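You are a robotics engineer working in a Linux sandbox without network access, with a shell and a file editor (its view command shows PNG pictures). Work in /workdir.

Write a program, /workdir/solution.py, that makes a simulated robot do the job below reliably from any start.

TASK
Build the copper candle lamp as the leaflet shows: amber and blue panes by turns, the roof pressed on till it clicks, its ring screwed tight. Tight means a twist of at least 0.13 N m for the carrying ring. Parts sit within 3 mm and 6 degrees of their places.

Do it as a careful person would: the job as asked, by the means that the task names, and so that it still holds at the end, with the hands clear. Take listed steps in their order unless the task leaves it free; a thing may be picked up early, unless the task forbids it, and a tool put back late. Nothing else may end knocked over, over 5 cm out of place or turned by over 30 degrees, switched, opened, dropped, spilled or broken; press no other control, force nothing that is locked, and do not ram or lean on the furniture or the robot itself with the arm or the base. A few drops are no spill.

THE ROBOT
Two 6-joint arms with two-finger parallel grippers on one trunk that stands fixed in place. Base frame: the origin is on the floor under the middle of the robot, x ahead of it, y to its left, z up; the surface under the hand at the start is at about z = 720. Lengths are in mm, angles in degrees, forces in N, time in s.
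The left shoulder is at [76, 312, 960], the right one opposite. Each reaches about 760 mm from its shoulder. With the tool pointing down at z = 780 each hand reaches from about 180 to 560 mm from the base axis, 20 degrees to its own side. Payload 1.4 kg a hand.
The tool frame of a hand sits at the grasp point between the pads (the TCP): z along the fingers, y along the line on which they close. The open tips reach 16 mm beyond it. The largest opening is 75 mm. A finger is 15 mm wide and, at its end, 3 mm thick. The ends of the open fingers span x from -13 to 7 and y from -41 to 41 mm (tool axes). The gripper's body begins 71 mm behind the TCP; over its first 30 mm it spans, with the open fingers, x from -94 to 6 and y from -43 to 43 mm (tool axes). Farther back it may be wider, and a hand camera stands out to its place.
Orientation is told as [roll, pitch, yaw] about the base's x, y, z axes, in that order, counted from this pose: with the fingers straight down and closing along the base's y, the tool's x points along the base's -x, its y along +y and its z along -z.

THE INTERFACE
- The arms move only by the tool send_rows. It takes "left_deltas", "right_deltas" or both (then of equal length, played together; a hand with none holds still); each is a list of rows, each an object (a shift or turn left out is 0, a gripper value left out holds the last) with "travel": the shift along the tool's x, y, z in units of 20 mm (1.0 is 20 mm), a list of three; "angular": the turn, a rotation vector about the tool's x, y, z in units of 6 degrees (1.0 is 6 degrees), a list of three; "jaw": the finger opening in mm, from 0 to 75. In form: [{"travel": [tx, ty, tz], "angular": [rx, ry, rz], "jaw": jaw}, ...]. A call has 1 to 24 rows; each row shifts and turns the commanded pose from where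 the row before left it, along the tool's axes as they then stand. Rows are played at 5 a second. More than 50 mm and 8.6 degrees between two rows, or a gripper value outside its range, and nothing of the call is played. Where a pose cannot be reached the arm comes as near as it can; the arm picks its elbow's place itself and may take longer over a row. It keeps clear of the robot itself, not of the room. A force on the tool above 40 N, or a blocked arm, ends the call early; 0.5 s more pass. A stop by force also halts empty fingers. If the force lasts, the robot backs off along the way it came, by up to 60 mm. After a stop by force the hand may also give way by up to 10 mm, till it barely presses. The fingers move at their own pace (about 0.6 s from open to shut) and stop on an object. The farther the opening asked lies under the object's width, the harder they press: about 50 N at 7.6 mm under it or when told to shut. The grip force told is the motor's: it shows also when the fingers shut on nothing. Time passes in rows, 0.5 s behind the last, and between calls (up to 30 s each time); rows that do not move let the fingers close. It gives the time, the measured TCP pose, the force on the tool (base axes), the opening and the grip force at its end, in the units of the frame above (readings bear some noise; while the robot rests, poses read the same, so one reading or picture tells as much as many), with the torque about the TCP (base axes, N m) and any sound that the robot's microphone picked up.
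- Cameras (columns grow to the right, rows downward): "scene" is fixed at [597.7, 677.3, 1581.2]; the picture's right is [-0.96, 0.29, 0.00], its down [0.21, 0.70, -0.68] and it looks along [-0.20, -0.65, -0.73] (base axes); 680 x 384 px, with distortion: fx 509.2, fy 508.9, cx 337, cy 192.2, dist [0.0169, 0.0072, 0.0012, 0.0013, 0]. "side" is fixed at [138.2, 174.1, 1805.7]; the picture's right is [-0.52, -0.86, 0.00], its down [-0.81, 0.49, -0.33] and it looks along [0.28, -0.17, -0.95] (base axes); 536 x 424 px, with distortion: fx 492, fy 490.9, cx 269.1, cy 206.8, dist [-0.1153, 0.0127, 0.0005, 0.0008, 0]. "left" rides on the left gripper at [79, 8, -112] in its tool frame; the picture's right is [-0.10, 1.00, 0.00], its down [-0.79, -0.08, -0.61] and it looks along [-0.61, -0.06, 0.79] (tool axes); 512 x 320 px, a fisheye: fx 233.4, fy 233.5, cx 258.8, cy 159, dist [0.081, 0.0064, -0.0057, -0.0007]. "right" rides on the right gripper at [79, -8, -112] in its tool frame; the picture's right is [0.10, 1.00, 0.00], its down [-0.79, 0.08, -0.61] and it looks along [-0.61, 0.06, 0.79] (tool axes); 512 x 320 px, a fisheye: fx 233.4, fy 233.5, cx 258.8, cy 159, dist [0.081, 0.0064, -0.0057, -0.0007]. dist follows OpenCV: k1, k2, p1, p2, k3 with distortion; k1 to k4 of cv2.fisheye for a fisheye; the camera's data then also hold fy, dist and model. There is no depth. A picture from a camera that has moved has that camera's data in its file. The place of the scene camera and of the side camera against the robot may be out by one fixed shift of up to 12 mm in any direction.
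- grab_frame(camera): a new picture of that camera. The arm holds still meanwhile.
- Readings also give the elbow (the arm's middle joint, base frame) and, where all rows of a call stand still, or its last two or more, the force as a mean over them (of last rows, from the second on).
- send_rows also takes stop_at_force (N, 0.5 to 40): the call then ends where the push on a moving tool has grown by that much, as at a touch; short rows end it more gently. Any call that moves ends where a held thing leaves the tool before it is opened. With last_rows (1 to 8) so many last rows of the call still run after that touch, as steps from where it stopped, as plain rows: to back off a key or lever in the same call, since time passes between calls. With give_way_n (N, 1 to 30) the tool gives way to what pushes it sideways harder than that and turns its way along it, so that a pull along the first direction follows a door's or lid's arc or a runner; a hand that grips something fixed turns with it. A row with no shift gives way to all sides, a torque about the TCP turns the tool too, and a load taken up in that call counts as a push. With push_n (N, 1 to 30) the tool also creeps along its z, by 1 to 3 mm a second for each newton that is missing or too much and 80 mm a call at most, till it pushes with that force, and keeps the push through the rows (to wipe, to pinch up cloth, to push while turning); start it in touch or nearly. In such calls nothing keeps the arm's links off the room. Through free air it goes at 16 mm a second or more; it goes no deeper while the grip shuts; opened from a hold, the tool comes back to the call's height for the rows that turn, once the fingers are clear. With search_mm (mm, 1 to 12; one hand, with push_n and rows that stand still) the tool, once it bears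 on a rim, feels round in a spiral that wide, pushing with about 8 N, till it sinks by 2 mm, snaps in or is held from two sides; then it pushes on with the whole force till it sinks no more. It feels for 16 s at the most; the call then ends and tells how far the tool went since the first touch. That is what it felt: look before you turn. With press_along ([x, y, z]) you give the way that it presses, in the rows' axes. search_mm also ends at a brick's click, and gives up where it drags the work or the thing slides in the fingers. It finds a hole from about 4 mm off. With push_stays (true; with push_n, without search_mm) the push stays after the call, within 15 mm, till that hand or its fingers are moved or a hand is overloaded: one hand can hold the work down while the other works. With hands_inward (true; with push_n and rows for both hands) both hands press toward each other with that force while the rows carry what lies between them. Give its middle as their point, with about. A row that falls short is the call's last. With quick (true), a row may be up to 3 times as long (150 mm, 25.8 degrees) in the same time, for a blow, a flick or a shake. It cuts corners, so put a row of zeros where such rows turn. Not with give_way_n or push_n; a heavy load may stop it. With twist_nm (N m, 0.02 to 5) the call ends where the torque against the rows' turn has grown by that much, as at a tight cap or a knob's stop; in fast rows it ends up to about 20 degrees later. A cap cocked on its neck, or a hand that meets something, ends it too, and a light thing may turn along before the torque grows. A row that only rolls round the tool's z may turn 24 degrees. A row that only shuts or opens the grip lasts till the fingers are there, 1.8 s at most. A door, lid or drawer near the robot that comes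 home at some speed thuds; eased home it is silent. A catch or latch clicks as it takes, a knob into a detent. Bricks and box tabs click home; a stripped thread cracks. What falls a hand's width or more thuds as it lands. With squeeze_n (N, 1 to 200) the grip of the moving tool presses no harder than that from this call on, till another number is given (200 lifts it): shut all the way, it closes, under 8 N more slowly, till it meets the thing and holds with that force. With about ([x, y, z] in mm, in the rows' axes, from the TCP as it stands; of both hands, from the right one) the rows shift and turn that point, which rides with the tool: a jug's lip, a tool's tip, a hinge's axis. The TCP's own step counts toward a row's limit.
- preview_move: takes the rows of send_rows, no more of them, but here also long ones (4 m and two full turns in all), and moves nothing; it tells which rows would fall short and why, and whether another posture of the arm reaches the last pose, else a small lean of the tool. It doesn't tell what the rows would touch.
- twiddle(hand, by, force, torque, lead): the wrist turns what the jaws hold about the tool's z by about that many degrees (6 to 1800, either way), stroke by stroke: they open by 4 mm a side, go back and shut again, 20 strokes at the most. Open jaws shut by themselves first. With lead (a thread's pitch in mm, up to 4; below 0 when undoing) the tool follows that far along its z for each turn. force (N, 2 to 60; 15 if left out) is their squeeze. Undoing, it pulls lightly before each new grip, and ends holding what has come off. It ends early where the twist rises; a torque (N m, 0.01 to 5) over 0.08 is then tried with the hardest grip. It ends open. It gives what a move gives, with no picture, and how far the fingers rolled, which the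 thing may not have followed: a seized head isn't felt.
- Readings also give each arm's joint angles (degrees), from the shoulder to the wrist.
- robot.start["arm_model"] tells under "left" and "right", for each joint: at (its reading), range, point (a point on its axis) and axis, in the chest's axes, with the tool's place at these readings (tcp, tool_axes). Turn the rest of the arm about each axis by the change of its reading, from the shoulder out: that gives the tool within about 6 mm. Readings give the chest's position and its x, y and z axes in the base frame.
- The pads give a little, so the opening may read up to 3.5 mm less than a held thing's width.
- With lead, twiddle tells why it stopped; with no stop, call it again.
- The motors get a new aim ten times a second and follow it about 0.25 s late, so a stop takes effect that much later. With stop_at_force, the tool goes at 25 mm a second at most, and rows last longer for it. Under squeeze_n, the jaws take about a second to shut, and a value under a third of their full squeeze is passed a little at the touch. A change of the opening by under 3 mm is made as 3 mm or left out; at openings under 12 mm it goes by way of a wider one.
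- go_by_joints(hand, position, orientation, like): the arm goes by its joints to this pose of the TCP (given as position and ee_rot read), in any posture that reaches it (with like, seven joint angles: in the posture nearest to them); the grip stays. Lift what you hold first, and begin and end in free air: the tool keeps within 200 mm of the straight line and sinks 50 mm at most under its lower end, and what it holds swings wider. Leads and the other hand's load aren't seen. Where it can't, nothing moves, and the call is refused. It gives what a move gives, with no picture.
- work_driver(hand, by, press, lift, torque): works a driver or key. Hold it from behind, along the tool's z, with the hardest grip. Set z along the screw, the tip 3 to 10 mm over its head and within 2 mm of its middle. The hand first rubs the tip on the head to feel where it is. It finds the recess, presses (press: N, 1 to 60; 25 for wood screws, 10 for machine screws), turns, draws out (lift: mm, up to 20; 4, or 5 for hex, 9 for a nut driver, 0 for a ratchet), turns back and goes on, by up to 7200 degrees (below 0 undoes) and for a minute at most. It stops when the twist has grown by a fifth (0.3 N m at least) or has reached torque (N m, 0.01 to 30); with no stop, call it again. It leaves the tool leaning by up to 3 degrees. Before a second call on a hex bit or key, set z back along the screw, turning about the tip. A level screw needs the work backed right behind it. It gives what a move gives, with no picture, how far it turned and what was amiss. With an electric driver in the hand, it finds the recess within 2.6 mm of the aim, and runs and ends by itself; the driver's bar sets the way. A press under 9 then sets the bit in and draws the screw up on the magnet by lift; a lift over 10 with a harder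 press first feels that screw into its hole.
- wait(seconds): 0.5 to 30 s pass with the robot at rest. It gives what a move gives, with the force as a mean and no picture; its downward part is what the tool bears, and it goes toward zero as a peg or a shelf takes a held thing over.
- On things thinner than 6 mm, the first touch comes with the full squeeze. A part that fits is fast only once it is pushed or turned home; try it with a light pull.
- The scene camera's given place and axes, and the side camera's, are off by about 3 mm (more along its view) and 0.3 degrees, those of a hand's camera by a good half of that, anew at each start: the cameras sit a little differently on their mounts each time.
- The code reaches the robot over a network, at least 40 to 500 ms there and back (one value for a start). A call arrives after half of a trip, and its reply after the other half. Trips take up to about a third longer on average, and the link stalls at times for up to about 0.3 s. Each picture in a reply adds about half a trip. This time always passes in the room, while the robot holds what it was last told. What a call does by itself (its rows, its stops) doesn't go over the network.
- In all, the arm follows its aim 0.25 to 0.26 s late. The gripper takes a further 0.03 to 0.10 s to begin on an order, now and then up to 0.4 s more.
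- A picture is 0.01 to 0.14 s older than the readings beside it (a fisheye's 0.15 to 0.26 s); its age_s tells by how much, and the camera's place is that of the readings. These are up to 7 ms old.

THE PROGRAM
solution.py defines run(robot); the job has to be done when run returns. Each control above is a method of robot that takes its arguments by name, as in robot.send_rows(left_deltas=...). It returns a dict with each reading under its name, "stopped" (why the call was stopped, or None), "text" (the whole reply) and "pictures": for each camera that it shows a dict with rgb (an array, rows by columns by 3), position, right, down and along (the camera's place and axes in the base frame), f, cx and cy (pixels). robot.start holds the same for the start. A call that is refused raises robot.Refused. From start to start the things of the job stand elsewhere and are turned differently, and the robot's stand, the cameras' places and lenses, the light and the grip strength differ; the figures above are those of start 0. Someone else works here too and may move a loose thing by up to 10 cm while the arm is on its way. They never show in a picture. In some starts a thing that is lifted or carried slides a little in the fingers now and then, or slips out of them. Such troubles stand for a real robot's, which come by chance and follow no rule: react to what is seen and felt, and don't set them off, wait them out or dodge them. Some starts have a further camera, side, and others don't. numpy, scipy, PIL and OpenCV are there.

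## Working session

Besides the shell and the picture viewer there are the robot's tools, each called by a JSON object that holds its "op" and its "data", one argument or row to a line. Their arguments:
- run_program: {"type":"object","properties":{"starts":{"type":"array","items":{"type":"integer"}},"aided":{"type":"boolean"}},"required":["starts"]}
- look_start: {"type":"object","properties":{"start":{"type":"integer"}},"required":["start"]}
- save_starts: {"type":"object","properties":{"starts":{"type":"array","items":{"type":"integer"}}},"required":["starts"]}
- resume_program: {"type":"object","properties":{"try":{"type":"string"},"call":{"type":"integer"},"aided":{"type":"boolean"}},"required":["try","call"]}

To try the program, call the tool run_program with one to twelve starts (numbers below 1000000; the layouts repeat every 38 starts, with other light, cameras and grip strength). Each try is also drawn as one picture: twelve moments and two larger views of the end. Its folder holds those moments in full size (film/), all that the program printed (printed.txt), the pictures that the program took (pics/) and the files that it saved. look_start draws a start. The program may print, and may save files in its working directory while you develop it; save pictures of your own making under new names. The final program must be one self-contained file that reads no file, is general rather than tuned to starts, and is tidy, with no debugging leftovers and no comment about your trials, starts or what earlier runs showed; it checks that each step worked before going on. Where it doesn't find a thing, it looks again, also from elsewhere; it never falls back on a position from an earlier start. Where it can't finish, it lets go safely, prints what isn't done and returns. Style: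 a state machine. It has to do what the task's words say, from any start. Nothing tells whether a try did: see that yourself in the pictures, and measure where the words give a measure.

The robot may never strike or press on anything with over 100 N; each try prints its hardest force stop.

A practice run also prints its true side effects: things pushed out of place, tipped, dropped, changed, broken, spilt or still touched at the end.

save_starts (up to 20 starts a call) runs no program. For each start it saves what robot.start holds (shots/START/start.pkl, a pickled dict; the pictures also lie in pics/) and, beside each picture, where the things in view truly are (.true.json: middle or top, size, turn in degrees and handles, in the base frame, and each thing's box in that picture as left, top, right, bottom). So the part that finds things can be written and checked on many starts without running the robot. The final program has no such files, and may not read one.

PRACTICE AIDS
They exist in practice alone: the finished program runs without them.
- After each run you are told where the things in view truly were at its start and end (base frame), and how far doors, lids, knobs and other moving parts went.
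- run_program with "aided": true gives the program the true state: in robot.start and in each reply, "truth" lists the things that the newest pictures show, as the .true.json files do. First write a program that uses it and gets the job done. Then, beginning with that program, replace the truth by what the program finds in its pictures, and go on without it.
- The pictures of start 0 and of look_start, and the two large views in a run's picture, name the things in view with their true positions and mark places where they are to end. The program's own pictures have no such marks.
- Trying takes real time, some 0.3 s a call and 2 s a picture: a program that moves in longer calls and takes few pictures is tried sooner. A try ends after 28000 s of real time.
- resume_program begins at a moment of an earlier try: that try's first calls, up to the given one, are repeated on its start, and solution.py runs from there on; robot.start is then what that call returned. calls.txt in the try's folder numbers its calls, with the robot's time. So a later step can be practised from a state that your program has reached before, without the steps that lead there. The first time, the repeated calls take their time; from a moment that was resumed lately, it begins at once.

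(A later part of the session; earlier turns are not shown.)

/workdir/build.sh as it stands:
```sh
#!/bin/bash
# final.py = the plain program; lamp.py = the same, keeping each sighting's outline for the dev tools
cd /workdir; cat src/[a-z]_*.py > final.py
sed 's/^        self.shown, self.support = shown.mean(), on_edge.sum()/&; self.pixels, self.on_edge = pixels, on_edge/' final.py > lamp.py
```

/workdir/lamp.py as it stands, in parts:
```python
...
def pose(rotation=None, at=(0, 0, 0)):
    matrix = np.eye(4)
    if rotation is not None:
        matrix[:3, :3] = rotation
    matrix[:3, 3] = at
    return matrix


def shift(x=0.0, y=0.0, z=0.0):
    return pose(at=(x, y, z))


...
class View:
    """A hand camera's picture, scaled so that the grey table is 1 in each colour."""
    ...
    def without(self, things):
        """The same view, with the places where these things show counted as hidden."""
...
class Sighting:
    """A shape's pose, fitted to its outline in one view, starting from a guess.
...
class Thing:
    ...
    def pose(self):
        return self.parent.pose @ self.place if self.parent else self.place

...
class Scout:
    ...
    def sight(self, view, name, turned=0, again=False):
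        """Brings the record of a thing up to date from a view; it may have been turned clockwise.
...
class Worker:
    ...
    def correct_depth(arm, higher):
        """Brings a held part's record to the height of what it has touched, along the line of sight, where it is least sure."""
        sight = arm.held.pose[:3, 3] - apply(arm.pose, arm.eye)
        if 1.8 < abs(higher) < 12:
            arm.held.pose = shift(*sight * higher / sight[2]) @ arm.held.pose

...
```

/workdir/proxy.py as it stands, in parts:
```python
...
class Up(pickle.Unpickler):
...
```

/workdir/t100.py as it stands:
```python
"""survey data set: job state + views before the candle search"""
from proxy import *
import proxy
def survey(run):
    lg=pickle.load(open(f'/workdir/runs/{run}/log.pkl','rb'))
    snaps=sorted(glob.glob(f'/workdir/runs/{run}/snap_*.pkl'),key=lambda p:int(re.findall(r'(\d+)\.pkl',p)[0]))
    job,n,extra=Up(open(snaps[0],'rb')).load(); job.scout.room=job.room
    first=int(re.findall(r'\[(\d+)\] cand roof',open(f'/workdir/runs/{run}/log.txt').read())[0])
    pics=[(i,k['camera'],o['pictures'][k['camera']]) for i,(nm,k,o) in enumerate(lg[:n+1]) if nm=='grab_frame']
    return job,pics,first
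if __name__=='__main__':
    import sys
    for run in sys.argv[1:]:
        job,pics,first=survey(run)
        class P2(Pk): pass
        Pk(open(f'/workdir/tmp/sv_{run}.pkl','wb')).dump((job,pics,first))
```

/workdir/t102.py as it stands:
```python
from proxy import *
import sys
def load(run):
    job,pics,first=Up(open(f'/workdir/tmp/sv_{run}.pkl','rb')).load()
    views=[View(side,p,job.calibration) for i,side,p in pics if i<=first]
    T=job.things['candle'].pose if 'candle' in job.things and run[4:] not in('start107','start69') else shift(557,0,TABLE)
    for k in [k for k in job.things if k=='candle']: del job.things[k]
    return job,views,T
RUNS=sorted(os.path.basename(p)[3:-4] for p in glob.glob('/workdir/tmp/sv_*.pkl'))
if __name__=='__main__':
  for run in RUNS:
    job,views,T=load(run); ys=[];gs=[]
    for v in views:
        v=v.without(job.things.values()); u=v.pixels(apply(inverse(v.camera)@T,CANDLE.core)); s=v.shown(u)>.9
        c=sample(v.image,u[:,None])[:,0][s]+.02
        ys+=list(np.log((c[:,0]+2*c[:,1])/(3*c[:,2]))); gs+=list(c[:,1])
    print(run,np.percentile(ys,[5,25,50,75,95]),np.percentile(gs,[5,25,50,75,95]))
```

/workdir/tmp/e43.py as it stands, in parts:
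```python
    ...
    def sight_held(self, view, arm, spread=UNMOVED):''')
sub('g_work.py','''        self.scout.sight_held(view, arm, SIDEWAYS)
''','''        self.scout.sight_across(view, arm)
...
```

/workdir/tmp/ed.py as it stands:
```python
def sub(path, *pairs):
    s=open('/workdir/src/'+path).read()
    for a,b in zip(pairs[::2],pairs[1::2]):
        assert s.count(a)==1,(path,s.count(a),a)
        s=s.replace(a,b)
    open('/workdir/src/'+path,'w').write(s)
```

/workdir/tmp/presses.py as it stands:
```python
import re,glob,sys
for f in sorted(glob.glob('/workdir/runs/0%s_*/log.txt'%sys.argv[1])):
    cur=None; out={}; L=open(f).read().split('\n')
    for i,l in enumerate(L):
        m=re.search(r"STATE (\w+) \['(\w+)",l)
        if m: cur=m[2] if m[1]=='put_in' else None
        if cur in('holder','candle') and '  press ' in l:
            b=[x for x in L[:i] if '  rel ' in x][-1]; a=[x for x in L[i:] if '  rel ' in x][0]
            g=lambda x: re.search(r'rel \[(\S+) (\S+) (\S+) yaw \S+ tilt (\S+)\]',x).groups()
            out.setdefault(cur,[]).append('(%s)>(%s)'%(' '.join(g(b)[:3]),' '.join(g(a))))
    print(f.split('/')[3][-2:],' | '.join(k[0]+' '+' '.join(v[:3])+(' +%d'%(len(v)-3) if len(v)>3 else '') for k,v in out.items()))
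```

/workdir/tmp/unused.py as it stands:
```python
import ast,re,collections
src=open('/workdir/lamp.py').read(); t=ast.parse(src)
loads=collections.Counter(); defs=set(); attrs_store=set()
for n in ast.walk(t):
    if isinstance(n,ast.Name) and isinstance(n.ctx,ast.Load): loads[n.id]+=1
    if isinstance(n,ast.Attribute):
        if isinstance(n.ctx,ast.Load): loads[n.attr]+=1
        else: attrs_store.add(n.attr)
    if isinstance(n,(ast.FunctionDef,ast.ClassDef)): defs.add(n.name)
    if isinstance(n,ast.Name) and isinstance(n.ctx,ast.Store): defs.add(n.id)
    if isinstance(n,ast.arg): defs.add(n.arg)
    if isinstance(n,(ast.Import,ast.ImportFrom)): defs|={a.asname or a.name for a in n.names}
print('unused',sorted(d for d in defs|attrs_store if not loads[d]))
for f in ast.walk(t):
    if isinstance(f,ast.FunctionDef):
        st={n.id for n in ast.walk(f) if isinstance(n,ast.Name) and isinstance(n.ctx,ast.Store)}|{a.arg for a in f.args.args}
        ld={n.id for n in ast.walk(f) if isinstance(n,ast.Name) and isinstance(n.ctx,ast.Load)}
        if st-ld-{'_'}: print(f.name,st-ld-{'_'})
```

```bash
cd /workdir; cd tmp; python3 - <<'E'
from ed import sub
sub('g_work.py','''        """Brings a held part's record to the height of what it has touched, along the line of sight, where it is least sure."""''','''        """Brings a held part's record near the height of what it has touched, along the line of sight, where it is least sure."""''',
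'shift(*sight * higher / sight[2])','shift(*0.75 * sight * higher / sight[2])')
E
cd ..; ./build.sh; cp dev_full.py solution.py; cp lamp.py tmp/lamp_051.py; awk 'length>132' final.py; python3 tmp/unused.py
```

```text
unused ['_']
```

{"op": "run_program", "data": {
  "starts": [107,145,183,93]
}}

```text
start 107: the program ran to its end; ended at 1063 s after 666 calls; force stops 0; side effects: none; picture: runs/051_start107/film.png
truly, at the start (base frame, mm): copper frame middle [525.0, -90.0, 780.0], turned 173.0 degrees; candle holder middle [448.0, -383.0, 743.0], turned -115.0 degrees; short candle middle [555.0, 18.0, 750.0], turned -96.0 degrees; amber pane middle [438.0, 227.0, 777.0], turned -88.0 degrees; blue pane middle [440.0, 141.0, 777.0], turned -88.0 degrees; amber pane middle [490.0, 143.0, 777.0], turned -88.0 degrees; blue pane middle [488.0, 228.0, 777.0], turned -88.0 degrees; amber pane middle [538.0, 230.0, 777.0], turned -88.0 degrees; blue pane middle [540.0, 144.0, 777.0], turned -88.0 degrees; copper roof middle [613.0, -290.0, 765.0], turned -84.0 degrees; carrying ring middle [452.0, -288.0, 745.0], turned -80.0 degrees; pane rack middle [489.0, 185.0, 732.0], turned -88.0 degrees; button peg middle [490.0, 440.0, 748.0], turned 180.0 degrees; button peg middle [540.0, 440.0, 748.0], turned 180.0 degrees; cedar rail middle [595.0, 440.0, 801.0], turned -90.0 degrees; rail rack middle [575.0, 440.0, 733.0], turned -90.0 degrees
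truly, at the end (base frame, mm): copper frame middle [436.0, 1.0, 780.0], turned 147.0 degrees; candle holder middle [436.0, 1.0, 756.0], turned -102.0 degrees; amber pane middle [407.0, -45.0, 789.0], turned 147.0 degrees; blue pane middle [461.0, -47.0, 789.0], turned -152.0 degrees; amber pane middle [411.0, 49.0, 789.0], turned -153.0 degrees; blue pane middle [382.0, 3.0, 789.0], turned -93.0 degrees; amber pane middle [490.0, -1.0, 789.0], turned -93.0 degrees; blue pane middle [465.0, 46.0, 789.0], turned 147.0 degrees; copper roof middle [436.0, 1.0, 877.0], turned -93.0 degrees; carrying ring middle [436.0, 1.0, 940.0], turned 47.0 degrees; button peg middle [490.0, 440.0, 748.0], turned 180.0 degrees; button peg middle [540.0, 440.0, 748.0], turned 180.0 degrees; cedar rail middle [595.0, 440.0, 801.0], turned -90.0 degrees; pane rack middle [489.0, 185.0, 732.0], turned -88.0 degrees; rail rack middle [575.0, 440.0, 733.0], turned -90.0 degrees

start 145: the program ran to its end; ended at 932 s after 590 calls; force stops 0; side effects: none; picture: runs/051_start145/film.png
truly, at the start (base frame, mm): copper frame middle [525.0, -90.0, 780.0], turned 173.0 degrees; candle holder middle [448.0, -383.0, 743.0], turned -115.0 degrees; short candle middle [555.0, 18.0, 750.0], turned -96.0 degrees; amber pane middle [438.0, 227.0, 777.0], turned -88.0 degrees; blue pane middle [440.0, 141.0, 777.0], turned -88.0 degrees; amber pane middle [490.0, 143.0, 777.0], turned -88.0 degrees; blue pane middle [488.0, 228.0, 777.0], turned -88.0 degrees; amber pane middle [538.0, 230.0, 777.0], turned -88.0 degrees; blue pane middle [540.0, 144.0, 777.0], turned -88.0 degrees; copper roof middle [613.0, -290.0, 765.0], turned -84.0 degrees; carrying ring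 middle [452.0, -288.0, 745.0], turned -80.0 degrees; button peg middle [490.0, 440.0, 748.0], turned 180.0 degrees; button peg middle [540.0, 440.0, 748.0], turned 180.0 degrees; drilled stile middle [440.0, 700.0, 738.0], turned -90.0 degrees; cedar rail middle [595.0, 440.0, 801.0], turned -90.0 degrees; rail rack middle [575.0, 440.0, 733.0], turned -90.0 degrees
truly, at the end (base frame, mm): copper frame middle [436.0, 2.0, 780.0], turned 145.0 degrees; candle holder middle [437.0, 1.0, 756.0], turned -109.0 degrees; short candle middle [437.0, 1.0, 791.0], turned -113.0 degrees; amber pane middle [405.0, -43.0, 789.0], turned 145.0 degrees; blue pane middle [459.0, -47.0, 789.0], turned -155.0 degrees; amber pane middle [413.0, 50.0, 789.0], turned -155.0 degrees; blue pane middle [382.0, 6.0, 789.0], turned -95.0 degrees; amber pane middle [490.0, -3.0, 789.0], turned -95.0 degrees; blue pane middle [466.0, 46.0, 789.0], turned 145.0 degrees; copper roof middle [436.0, 2.0, 877.0], turned -95.0 degrees; carrying ring middle [436.0, 2.0, 940.0], turned 45.0 degrees; button peg middle [490.0, 440.0, 748.0], turned 180.0 degrees; button peg middle [540.0, 440.0, 748.0], turned 180.0 degrees; cedar rail middle [595.0, 440.0, 801.0], turned -90.0 degrees; pane rack middle [489.0, 185.0, 732.0], turned -88.0 degrees; rail rack middle [575.0, 440.0, 733.0], turned -90.0 degrees

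start 183: the program ran to its end; ended at 1055 s after 622 calls; force stops 0; side effects: none; picture: runs/051_start183/film.png
truly, at the start (base frame, mm): copper frame middle [525.0, -90.0, 780.0], turned 173.0 degrees; candle holder middle [448.0, -383.0, 743.0], turned -115.0 degrees; short candle middle [555.0, 18.0, 750.0], turned -96.0 degrees; amber pane middle [438.0, 227.0, 777.0], turned -88.0 degrees; blue pane middle [440.0, 141.0, 777.0], turned -88.0 degrees; amber pane middle [490.0, 143.0, 777.0], turned -88.0 degrees; blue pane middle [488.0, 228.0, 777.0], turned -88.0 degrees; amber pane middle [538.0, 230.0, 777.0], turned -88.0 degrees; blue pane middle [540.0, 144.0, 777.0], turned -88.0 degrees; copper roof middle [613.0, -290.0, 765.0], turned -84.0 degrees; carrying ring middle [452.0, -288.0, 745.0], turned -80.0 degrees; button peg middle [490.0, 440.0, 748.0], turned 180.0 degrees; button peg middle [540.0, 440.0, 748.0], turned 180.0 degrees; cedar rail middle [595.0, 440.0, 801.0], turned -90.0 degrees; drilled stile middle [440.0, 700.0, 738.0], turned -90.0 degrees; pane rack middle [489.0, 185.0, 732.0], turned -88.0 degrees
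truly, at the end (base frame, mm): copper frame middle [435.0, 0.0, 780.0], turned 156.0 degrees; candle holder middle [436.0, 0.0, 756.0], turned -97.0 degrees; short candle middle [436.0, 0.0, 791.0], turned -102.0 degrees; amber pane middle [413.0, -49.0, 789.0], turned 156.0 degrees; blue pane middle [467.0, -44.0, 789.0], turned -145.0 degrees; amber pane middle [404.0, 44.0, 789.0], turned -144.0 degrees; blue pane middle [381.0, -6.0, 789.0], turned -84.0 degrees; amber pane middle [489.0, 6.0, 789.0], turned -84.0 degrees; blue pane middle [458.0, 49.0, 789.0], turned 156.0 degrees; copper roof middle [435.0, 0.0, 877.0], turned -85.0 degrees; carrying ring middle [435.0, 0.0, 940.0], turned 55.0 degrees; button peg middle [490.0, 440.0, 748.0], turned 180.0 degrees; button peg middle [540.0, 440.0, 748.0], turned 180.0 degrees; cedar rail middle [595.0, 440.0, 801.0], turned -90.0 degrees; pane rack middle [489.0, 185.0, 732.0], turned -88.0 degrees; rail rack middle [575.0, 440.0, 733.0], turned -90.0 degrees

start 93: the program ran to its end; ended at 871 s after 608 calls; force stops 0; side effects: none; picture: runs/051_start93/film.png
truly, at the start (base frame, mm): copper frame middle [500.0, -23.0, 780.0], turned 113.0 degrees; candle holder middle [641.0, -59.0, 743.0], turned -74.0 degrees; short candle middle [473.0, 148.0, 750.0], turned 14.0 degrees; amber pane middle [463.0, 320.0, 777.0], turned -76.0 degrees; blue pane middle [484.0, 237.0, 777.0], turned -76.0 degrees; amber pane middle [532.0, 249.0, 777.0], turned -76.0 degrees; blue pane middle [511.0, 332.0, 777.0], turned -76.0 degrees; amber pane middle [560.0, 345.0, 777.0], turned -76.0 degrees; blue pane middle [581.0, 261.0, 777.0], turned -76.0 degrees; copper roof middle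 [527.0, -311.0, 765.0], turned 86.0 degrees; carrying ring middle [432.0, -184.0, 728.0], turned 82.0 degrees; button peg middle [490.0, 540.0, 748.0], turned 180.0 degrees; button peg middle [540.0, 540.0, 748.0], turned 180.0 degrees; drilled stile middle [440.0, 800.0, 738.0], turned -90.0 degrees; cedar rail middle [595.0, 540.0, 801.0], turned -90.0 degrees; rail rack middle [575.0, 540.0, 733.0], turned -90.0 degrees
truly, at the end (base frame, mm): copper frame middle [439.0, 45.0, 780.0], turned 99.0 degrees; candle holder middle [439.0, 45.0, 756.0], turned -113.0 degrees; short candle middle [439.0, 45.0, 791.0], turned -13.0 degrees; amber pane middle [458.0, 96.0, 789.0], turned 159.0 degrees; blue pane middle [404.0, 87.0, 789.0], turned -141.0 degrees; amber pane middle [473.0, 3.0, 789.0], turned -141.0 degrees; blue pane middle [492.0, 54.0, 789.0], turned -81.0 degrees; amber pane middle [386.0, 36.0, 789.0], turned -81.0 degrees; blue pane middle [419.0, -6.0, 789.0], turned 159.0 degrees; copper roof middle [439.0, 45.0, 877.0], turned 99.0 degrees; carrying ring middle [439.0, 45.0, 940.0], turned 159.0 degrees; button peg middle [490.0, 540.0, 748.0], turned 180.0 degrees; pane rack middle [522.0, 291.0, 732.0], turned -76.0 degrees; button peg middle [540.0, 540.0, 748.0], turned 180.0 degrees; cedar rail middle [595.0, 540.0, 801.0], turned -90.0 degrees; rail rack middle [575.0, 540.0, 733.0], turned -90.0 degrees
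```

```bash
cd /workdir; for d in runs/051_*; do echo "== $d"; grep -E "Setback|cand candle|see candle|built|Not done|STOP" $d/log.txt | grep -v "STOP.*\(twist\|torque\)" | cut -c1-130; done; python3 tmp/presses.py 51 | sed 's/h .*| //' | cut -c1-170
```

```text
== runs/051_start107
[43] cand candle 20 [(0.2, 0.41, 554, 2, 0), (0.1, 0.27, 554, 400, 0), (0.1, 0.33, 477, 401, 0)]
[46] cand candle 21 [(0.2, 0.41, 554, 2, 0), (0.1, 0.27, 554, 400, 0), (0.1, 0.33, 477, 401, 0)]
[48] cand candle 22 [(0.2, 0.41, 554, 2, 0), (0.1, 0.26, 553, 400, 0), (0.09, 0.23, 475, 404, 0)]
[50] cand candle 23 [(0.2, 0.41, 554, 2, 0), (0.1, 0.26, 553, 400, 0), (0.09, 0.23, 475, 404, 0)]
[53] cand candle 24 [(0.2, 0.41, 554, 2, 0), (0.1, 0.26, 553, 400, 0), (0.08, 0.23, 475, 404, 0)]
[53] Setback: the candle is nowhere to be seen
[100] cand candle 20 [(0.11, 0.51, 558, -1, 0), (0.08, 0.22, 477, 401, 0), (0.07, 0.27, 564, 395, 0)]
[102] cand candle 21 [(0.11, 0.51, 558, -1, 0), (0.08, 0.22, 477, 401, 0), (0.07, 0.27, 564, 395, 0)]
[104] cand candle 22 [(0.11, 0.43, 490, 398, 0), (0.11, 0.51, 558, -1, 0), (0.08, 0.42, 490, 412, 0)]
[106] cand candle 23 [(0.12, 0.41, 490, 395, 0), (0.11, 0.51, 558, -1, 0), (0.09, 0.43, 490, 413, 0)]
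[109] cand candle 24 [(0.12, 0.41, 490, 395, 0), (0.1, 0.51, 558, -1, 0), (0.09, 0.43, 490, 413, 0)]
[109] Setback: the candle is nowhere to be seen
[157] cand candle 20 [(0.22, 0.55, 556, -2, 0), (0.1, 0.3, 477, 400, 0), (0.07, 0.27, 487, 415, 0)]
[159] cand candle 21 [(0.23, 0.55, 556, -2, 0), (0.1, 0.3, 477, 400, 0), (0.07, 0.27, 487, 415, 0)]
[161] cand candle 22 [(0.23, 0.55, 556, -2, 0), (0.1, 0.3, 477, 400, 0), (0.07, 0.32, 485, 405, 0)]
[164] cand candle 23 [(0.23, 0.55, 556, -2, 0), (0.1, 0.3, 477, 400, 0), (0.08, 0.32, 485, 405, 0)]
[167] cand candle 24 [(0.23, 0.55, 556, -2, 0), (0.1, 0.3, 477, 400, 0), (0.08, 0.32, 485, 405, 0)]
[196]   see candle 0.47/0.94 [559.3 -2.9 720.2 yaw -4.3 tilt 0.1] 
[198]   see candle 0.72/0.95 [557.8 -0.7 721.2 yaw -3.7 tilt 0.2] 
[200]   see candle 0.64/0.86 [557.8 -1.0 721.1 yaw -2.8 tilt 0.1] 
[202]   see candle 0.53/0.78 [557.6 -0.5 721.1 yaw -6.9 tilt 0.1] 
[424]   STOP stopped in row 7 (right hand): the held thing left the tool; the commanded pose is now the measured one
[424] Setback: the roof has slipped out of the fingers
[460]   STOP stopped in row 2 (right hand): it sank and bears again, or is held from two sides; the commanded pose is now the meas
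[666] The lamp is built.
== runs/051_start145
[43] cand candle 20 [(0.18, 0.49, 557, 4, 0), (0.11, 0.4, 474, 400, 0), (0.11, 0.36, 556, 408, 0)]
[46] cand candle 21 [(0.18, 0.49, 557, 4, 0), (0.11, 0.4, 474, 400, 0), (0.11, 0.36, 556, 408, 0)]
[49] cand candle 22 [(0.18, 0.49, 557, 4, 0), (0.09, 0.33, 548, 403, 0), (0.08, 0.33, 472, 404, 0)]
[52] cand candle 23 [(0.18, 0.49, 557, 4, 0), (0.09, 0.36, 468, 393, 0), (0.08, 0.33, 548, 403, 0)]
[54] cand candle 24 [(0.18, 0.49, 557, 4, 0), (0.08, 0.33, 548, 403, 0), (0.08, 0.32, 473, 394, 0)]
[54] Setback: the candle is nowhere to be seen
[101] cand candle 20 [(0.18, 0.57, 556, 0, 0), (0.14, 0.36, 476, 405, 0), (0.08, 0.33, 568, 409, 0)]
[103] cand candle 21 [(0.18, 0.57, 556, 0, 0), (0.14, 0.36, 476, 405, 0), (0.08, 0.33, 568, 409, 0)]
[105] cand candle 22 [(0.18, 0.57, 556, 0, 0), (0.1, 0.29, 477, 403, 0), (0.09, 0.47, 489, 423, 0)]
[108] cand candle 23 [(0.18, 0.57, 556, 0, 0), (0.11, 0.29, 477, 403, 0), (0.08, 0.33, 569, 410, 0)]
[111] cand candle 24 [(0.18, 0.57, 556, 0, 0), (0.09, 0.39, 475, 402, 0), (0.08, 0.32, 574, 419, 0)]
[154]   see candle 0.66/0.86 [557.1 -0.4 720.5 yaw -3.3 tilt 0.0] 
[156]   see candle 0.74/0.85 [556.1 1.8 720.1 yaw -2.6 tilt 0.2] 
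[158]   see candle 0.69/0.86 [556.3 2.3 720.4 yaw -4.2 tilt 0.1] 
[160]   see candle 0.66/0.72 [556.3 2.2 719.8 yaw -5.9 tilt 0.1] 
[162]   see candle 0.65/0.70 [555.9 2.1 720.3 yaw -6.6 tilt 0.0] 
[590] The lamp is built.
== runs/051_start183
[43] cand candle 20 [(0.19, 0.48, 558, 0, 0), (0.11, 0.38, 478, 402, 0), (0.09, 0.28, 558, 406, 0)]
[46] cand candle 21 [(0.19, 0.48, 558, 0, 0), (0.11, 0.38, 478, 402, 0), (0.09, 0.28, 558, 406, 0)]
[48] cand candle 22 [(0.19, 0.48, 558, 0, 0), (0.1, 0.38, 475, 409, 0), (0.09, 0.39, 483, 415, 0)]
[50] cand candle 23 [(0.19, 0.48, 558, 0, 0), (0.1, 0.38, 475, 409, 0), (0.09, 0.39, 483, 415, 0)]
[53] cand candle 24 [(0.19, 0.48, 558, 0, 0), (0.09, 0.38, 475, 409, 0), (0.09, 0.28, 558, 406, 0)]
[53] Setback: the candle is nowhere to be seen
[100] cand candle 20 [(0.17, 0.52, 557, -1, 0), (0.09, 0.22, 479, 401, 0), (0.08, 0.29, 572, 412, 0)]
[102] cand candle 21 [(0.17, 0.52, 557, -1, 0), (0.09, 0.22, 479, 401, 0), (0.08, 0.29, 572, 412, 0)]
[105] cand candle 22 [(0.16, 0.52, 557, -1, 0), (0.09, 0.22, 479, 401, 0), (0.08, 0.29, 490, 405, 0)]
[107] cand candle 23 [(0.16, 0.52, 557, -1, 0), (0.09, 0.22, 479, 401, 0), (0.08, 0.29, 490, 405, 0)]
[109] cand candle 24 [(0.15, 0.52, 557, -1, 0), (0.09, 0.26, 482, 401, 0), (0.08, 0.27, 561, 401, 0)]
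[136]   see candle 0.48/0.89 [557.0 -0.8 721.5 yaw 3.4 tilt 0.2] 
[138]   see candle 0.77/0.91 [557.7 -0.1 720.7 yaw 1.3 tilt 0.0] 
[140]   see candle 0.69/0.84 [557.4 -0.1 720.7 yaw -3.3 tilt 0.1] 
[142]   see candle 0.64/0.64 [558.3 0.5 721.4 yaw 0.9 tilt 0.0] 
[144]   see candle 0.64/0.76 [557.6 -0.0 721.8 yaw -2.9 tilt 0.0] 
[426]   STOP stopped in row 2 (right hand): it sank and bears again, or is held from two sides; the commanded pose is now the meas
[622] The lamp is built.
== runs/051_start93
[43] cand candle 20 [(0.4, 0.63, 473, 151, 0), (0.12, 0.72, 472, 147, 0), (0.02, 0.37, 264, -279, 0)]
[91]   see candle 0.65/1.00 [470.4 148.6 721.3 yaw 7.2 tilt 0.1] 
[93]   see candle 0.86/1.00 [472.1 146.6 719.6 yaw -1.8 tilt 0.1] 
[95]   see candle 0.80/0.98 [471.9 147.0 719.5 yaw -4.5 tilt 0.1] 
[97]   see candle 0.74/0.93 [471.1 147.1 720.3 yaw 6.5 tilt 0.1] 
[364]   STOP stopped in row 2 (right hand): it sank and bears again, or is held from two sides; the commanded pose is now the meas
[608] The lamp is built.
07 c (-0.1 -0.6 64.4)>(-0.1 -0.4 42.6 0.5)
45 c (-0.7 -0.4 67.8)>(0.9 0.2 42.2 0.6)
83 c (0.2 -0.3 66.6)>(0.9 -0.7 42.2 0.4)
93 c (0.0 0.3 64.1)>(-1.2 1.0 42.7 1.0)
```

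```bash
cd /workdir; python3 -W ignore t100.py 051_start107 051_start145 051_start183; cat > t106.py <<'E'
from t102 import *
tiles=[]
for run in ('051_start107','051_start145','051_start183'):
    job,pics,first=Up(open(f'/workdir/tmp/sv_{run}.pkl','rb')).load()
    others=[t for k,t in job.things.items() if k!='candle']; g=shift(557,0,TABLE)
    for i,side,p in pics:
        v=View(side,p,job.calibration).without(others); d=gap(v.camera,g)[0]
        if d<335 or i>first:
            x=Sighting(v,CANDLE,g,ON_TABLE); print(run,i,side,'%d %.2f/%.2f'%(d,x.match,x.shown),x.pose[:2,3])
            if i>first: tiles.append(cv2.resize(p['rgb'][...,::-1],(384,240)))
cv2.imwrite('tmp/m.png',np.vstack([np.hstack(tiles[k:k+4]) for k in (0,4,8)]))
E
python3 -W ignore t106.py
```

```text
051_start107 26 right 292 0.41/0.99 [554.57   3.1 ]
051_start107 30 right 328 0.47/0.86 [557.35   0.97]
051_start107 32 right 316 0.49/0.92 [556.43  -0.07]
051_start107 35 left 330 0.49/0.88 [557.53  -0.09]
051_start107 37 left 256 0.66/0.20 [558.35  -0.32]
051_start107 39 left 280 0.39/0.82 [559.48  -1.94]
051_start107 41 left 302 0.39/0.96 [556.44   0.23]
051_start107 43 left 271 0.75/0.42 [556.04   0.91]
051_start107 46 left 368 0.41/0.40 [553.91   6.82]
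051_start107 48 left 374 0.63/0.86 [557.26  -1.98]
051_start107 50 left 374 0.49/1.00 [555.61  -0.46]
051_start107 53 right 367 0.60/0.39 [558.41  -3.18]
051_start145 26 right 290 0.28/0.91 [554.45   6.03]
051_start145 30 right 328 0.49/0.86 [555.55   4.08]
051_start145 32 right 319 0.47/0.85 [555.5    3.55]
051_start145 35 left 327 0.54/0.87 [556.41   3.26]
051_start145 37 left 260 0.60/0.16 [557.19   3.22]
051_start145 39 left 284 0.41/0.79 [557.88   2.73]
051_start145 41 left 302 0.51/0.91 [556.63   3.09]
051_start145 43 left 273 0.70/0.41 [556.04   3.81]
051_start145 46 left 371 0.64/0.39 [553.74  10.23]
051_start145 49 left 382 0.00/0.00 [557.   0.]
051_start145 52 right 372 0.55/0.98 [553.44   2.73]
051_start145 54 right 366 0.61/0.29 [556.27   0.58]
051_start183 26 right 292 0.38/0.95 [554.77   3.52]
051_start183 30 right 327 0.50/0.82 [557.14   1.46]
051_start183 32 right 318 0.45/0.94 [556.78   1.25]
051_start183 35 left 329 0.54/0.87 [556.53   0.16]
051_start183 37 left 257 0.70/0.24 [557.34   0.17]
051_start183 39 left 282 0.48/0.81 [558.03  -0.53]
051_start183 41 left 303 0.36/0.90 [557.18   0.57]
051_start183 43 left 270 0.75/0.48 [556.43   0.16]
051_start183 46 left 368 0.58/0.41 [554.2   6.5]
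051_start183 48 left 371 0.54/0.87 [557.74  -1.94]
051_start183 50 left 369 0.60/1.00 [555.02  -0.91]
051_start183 53 right 367 0.43/0.34 [557.64  -1.43]
```

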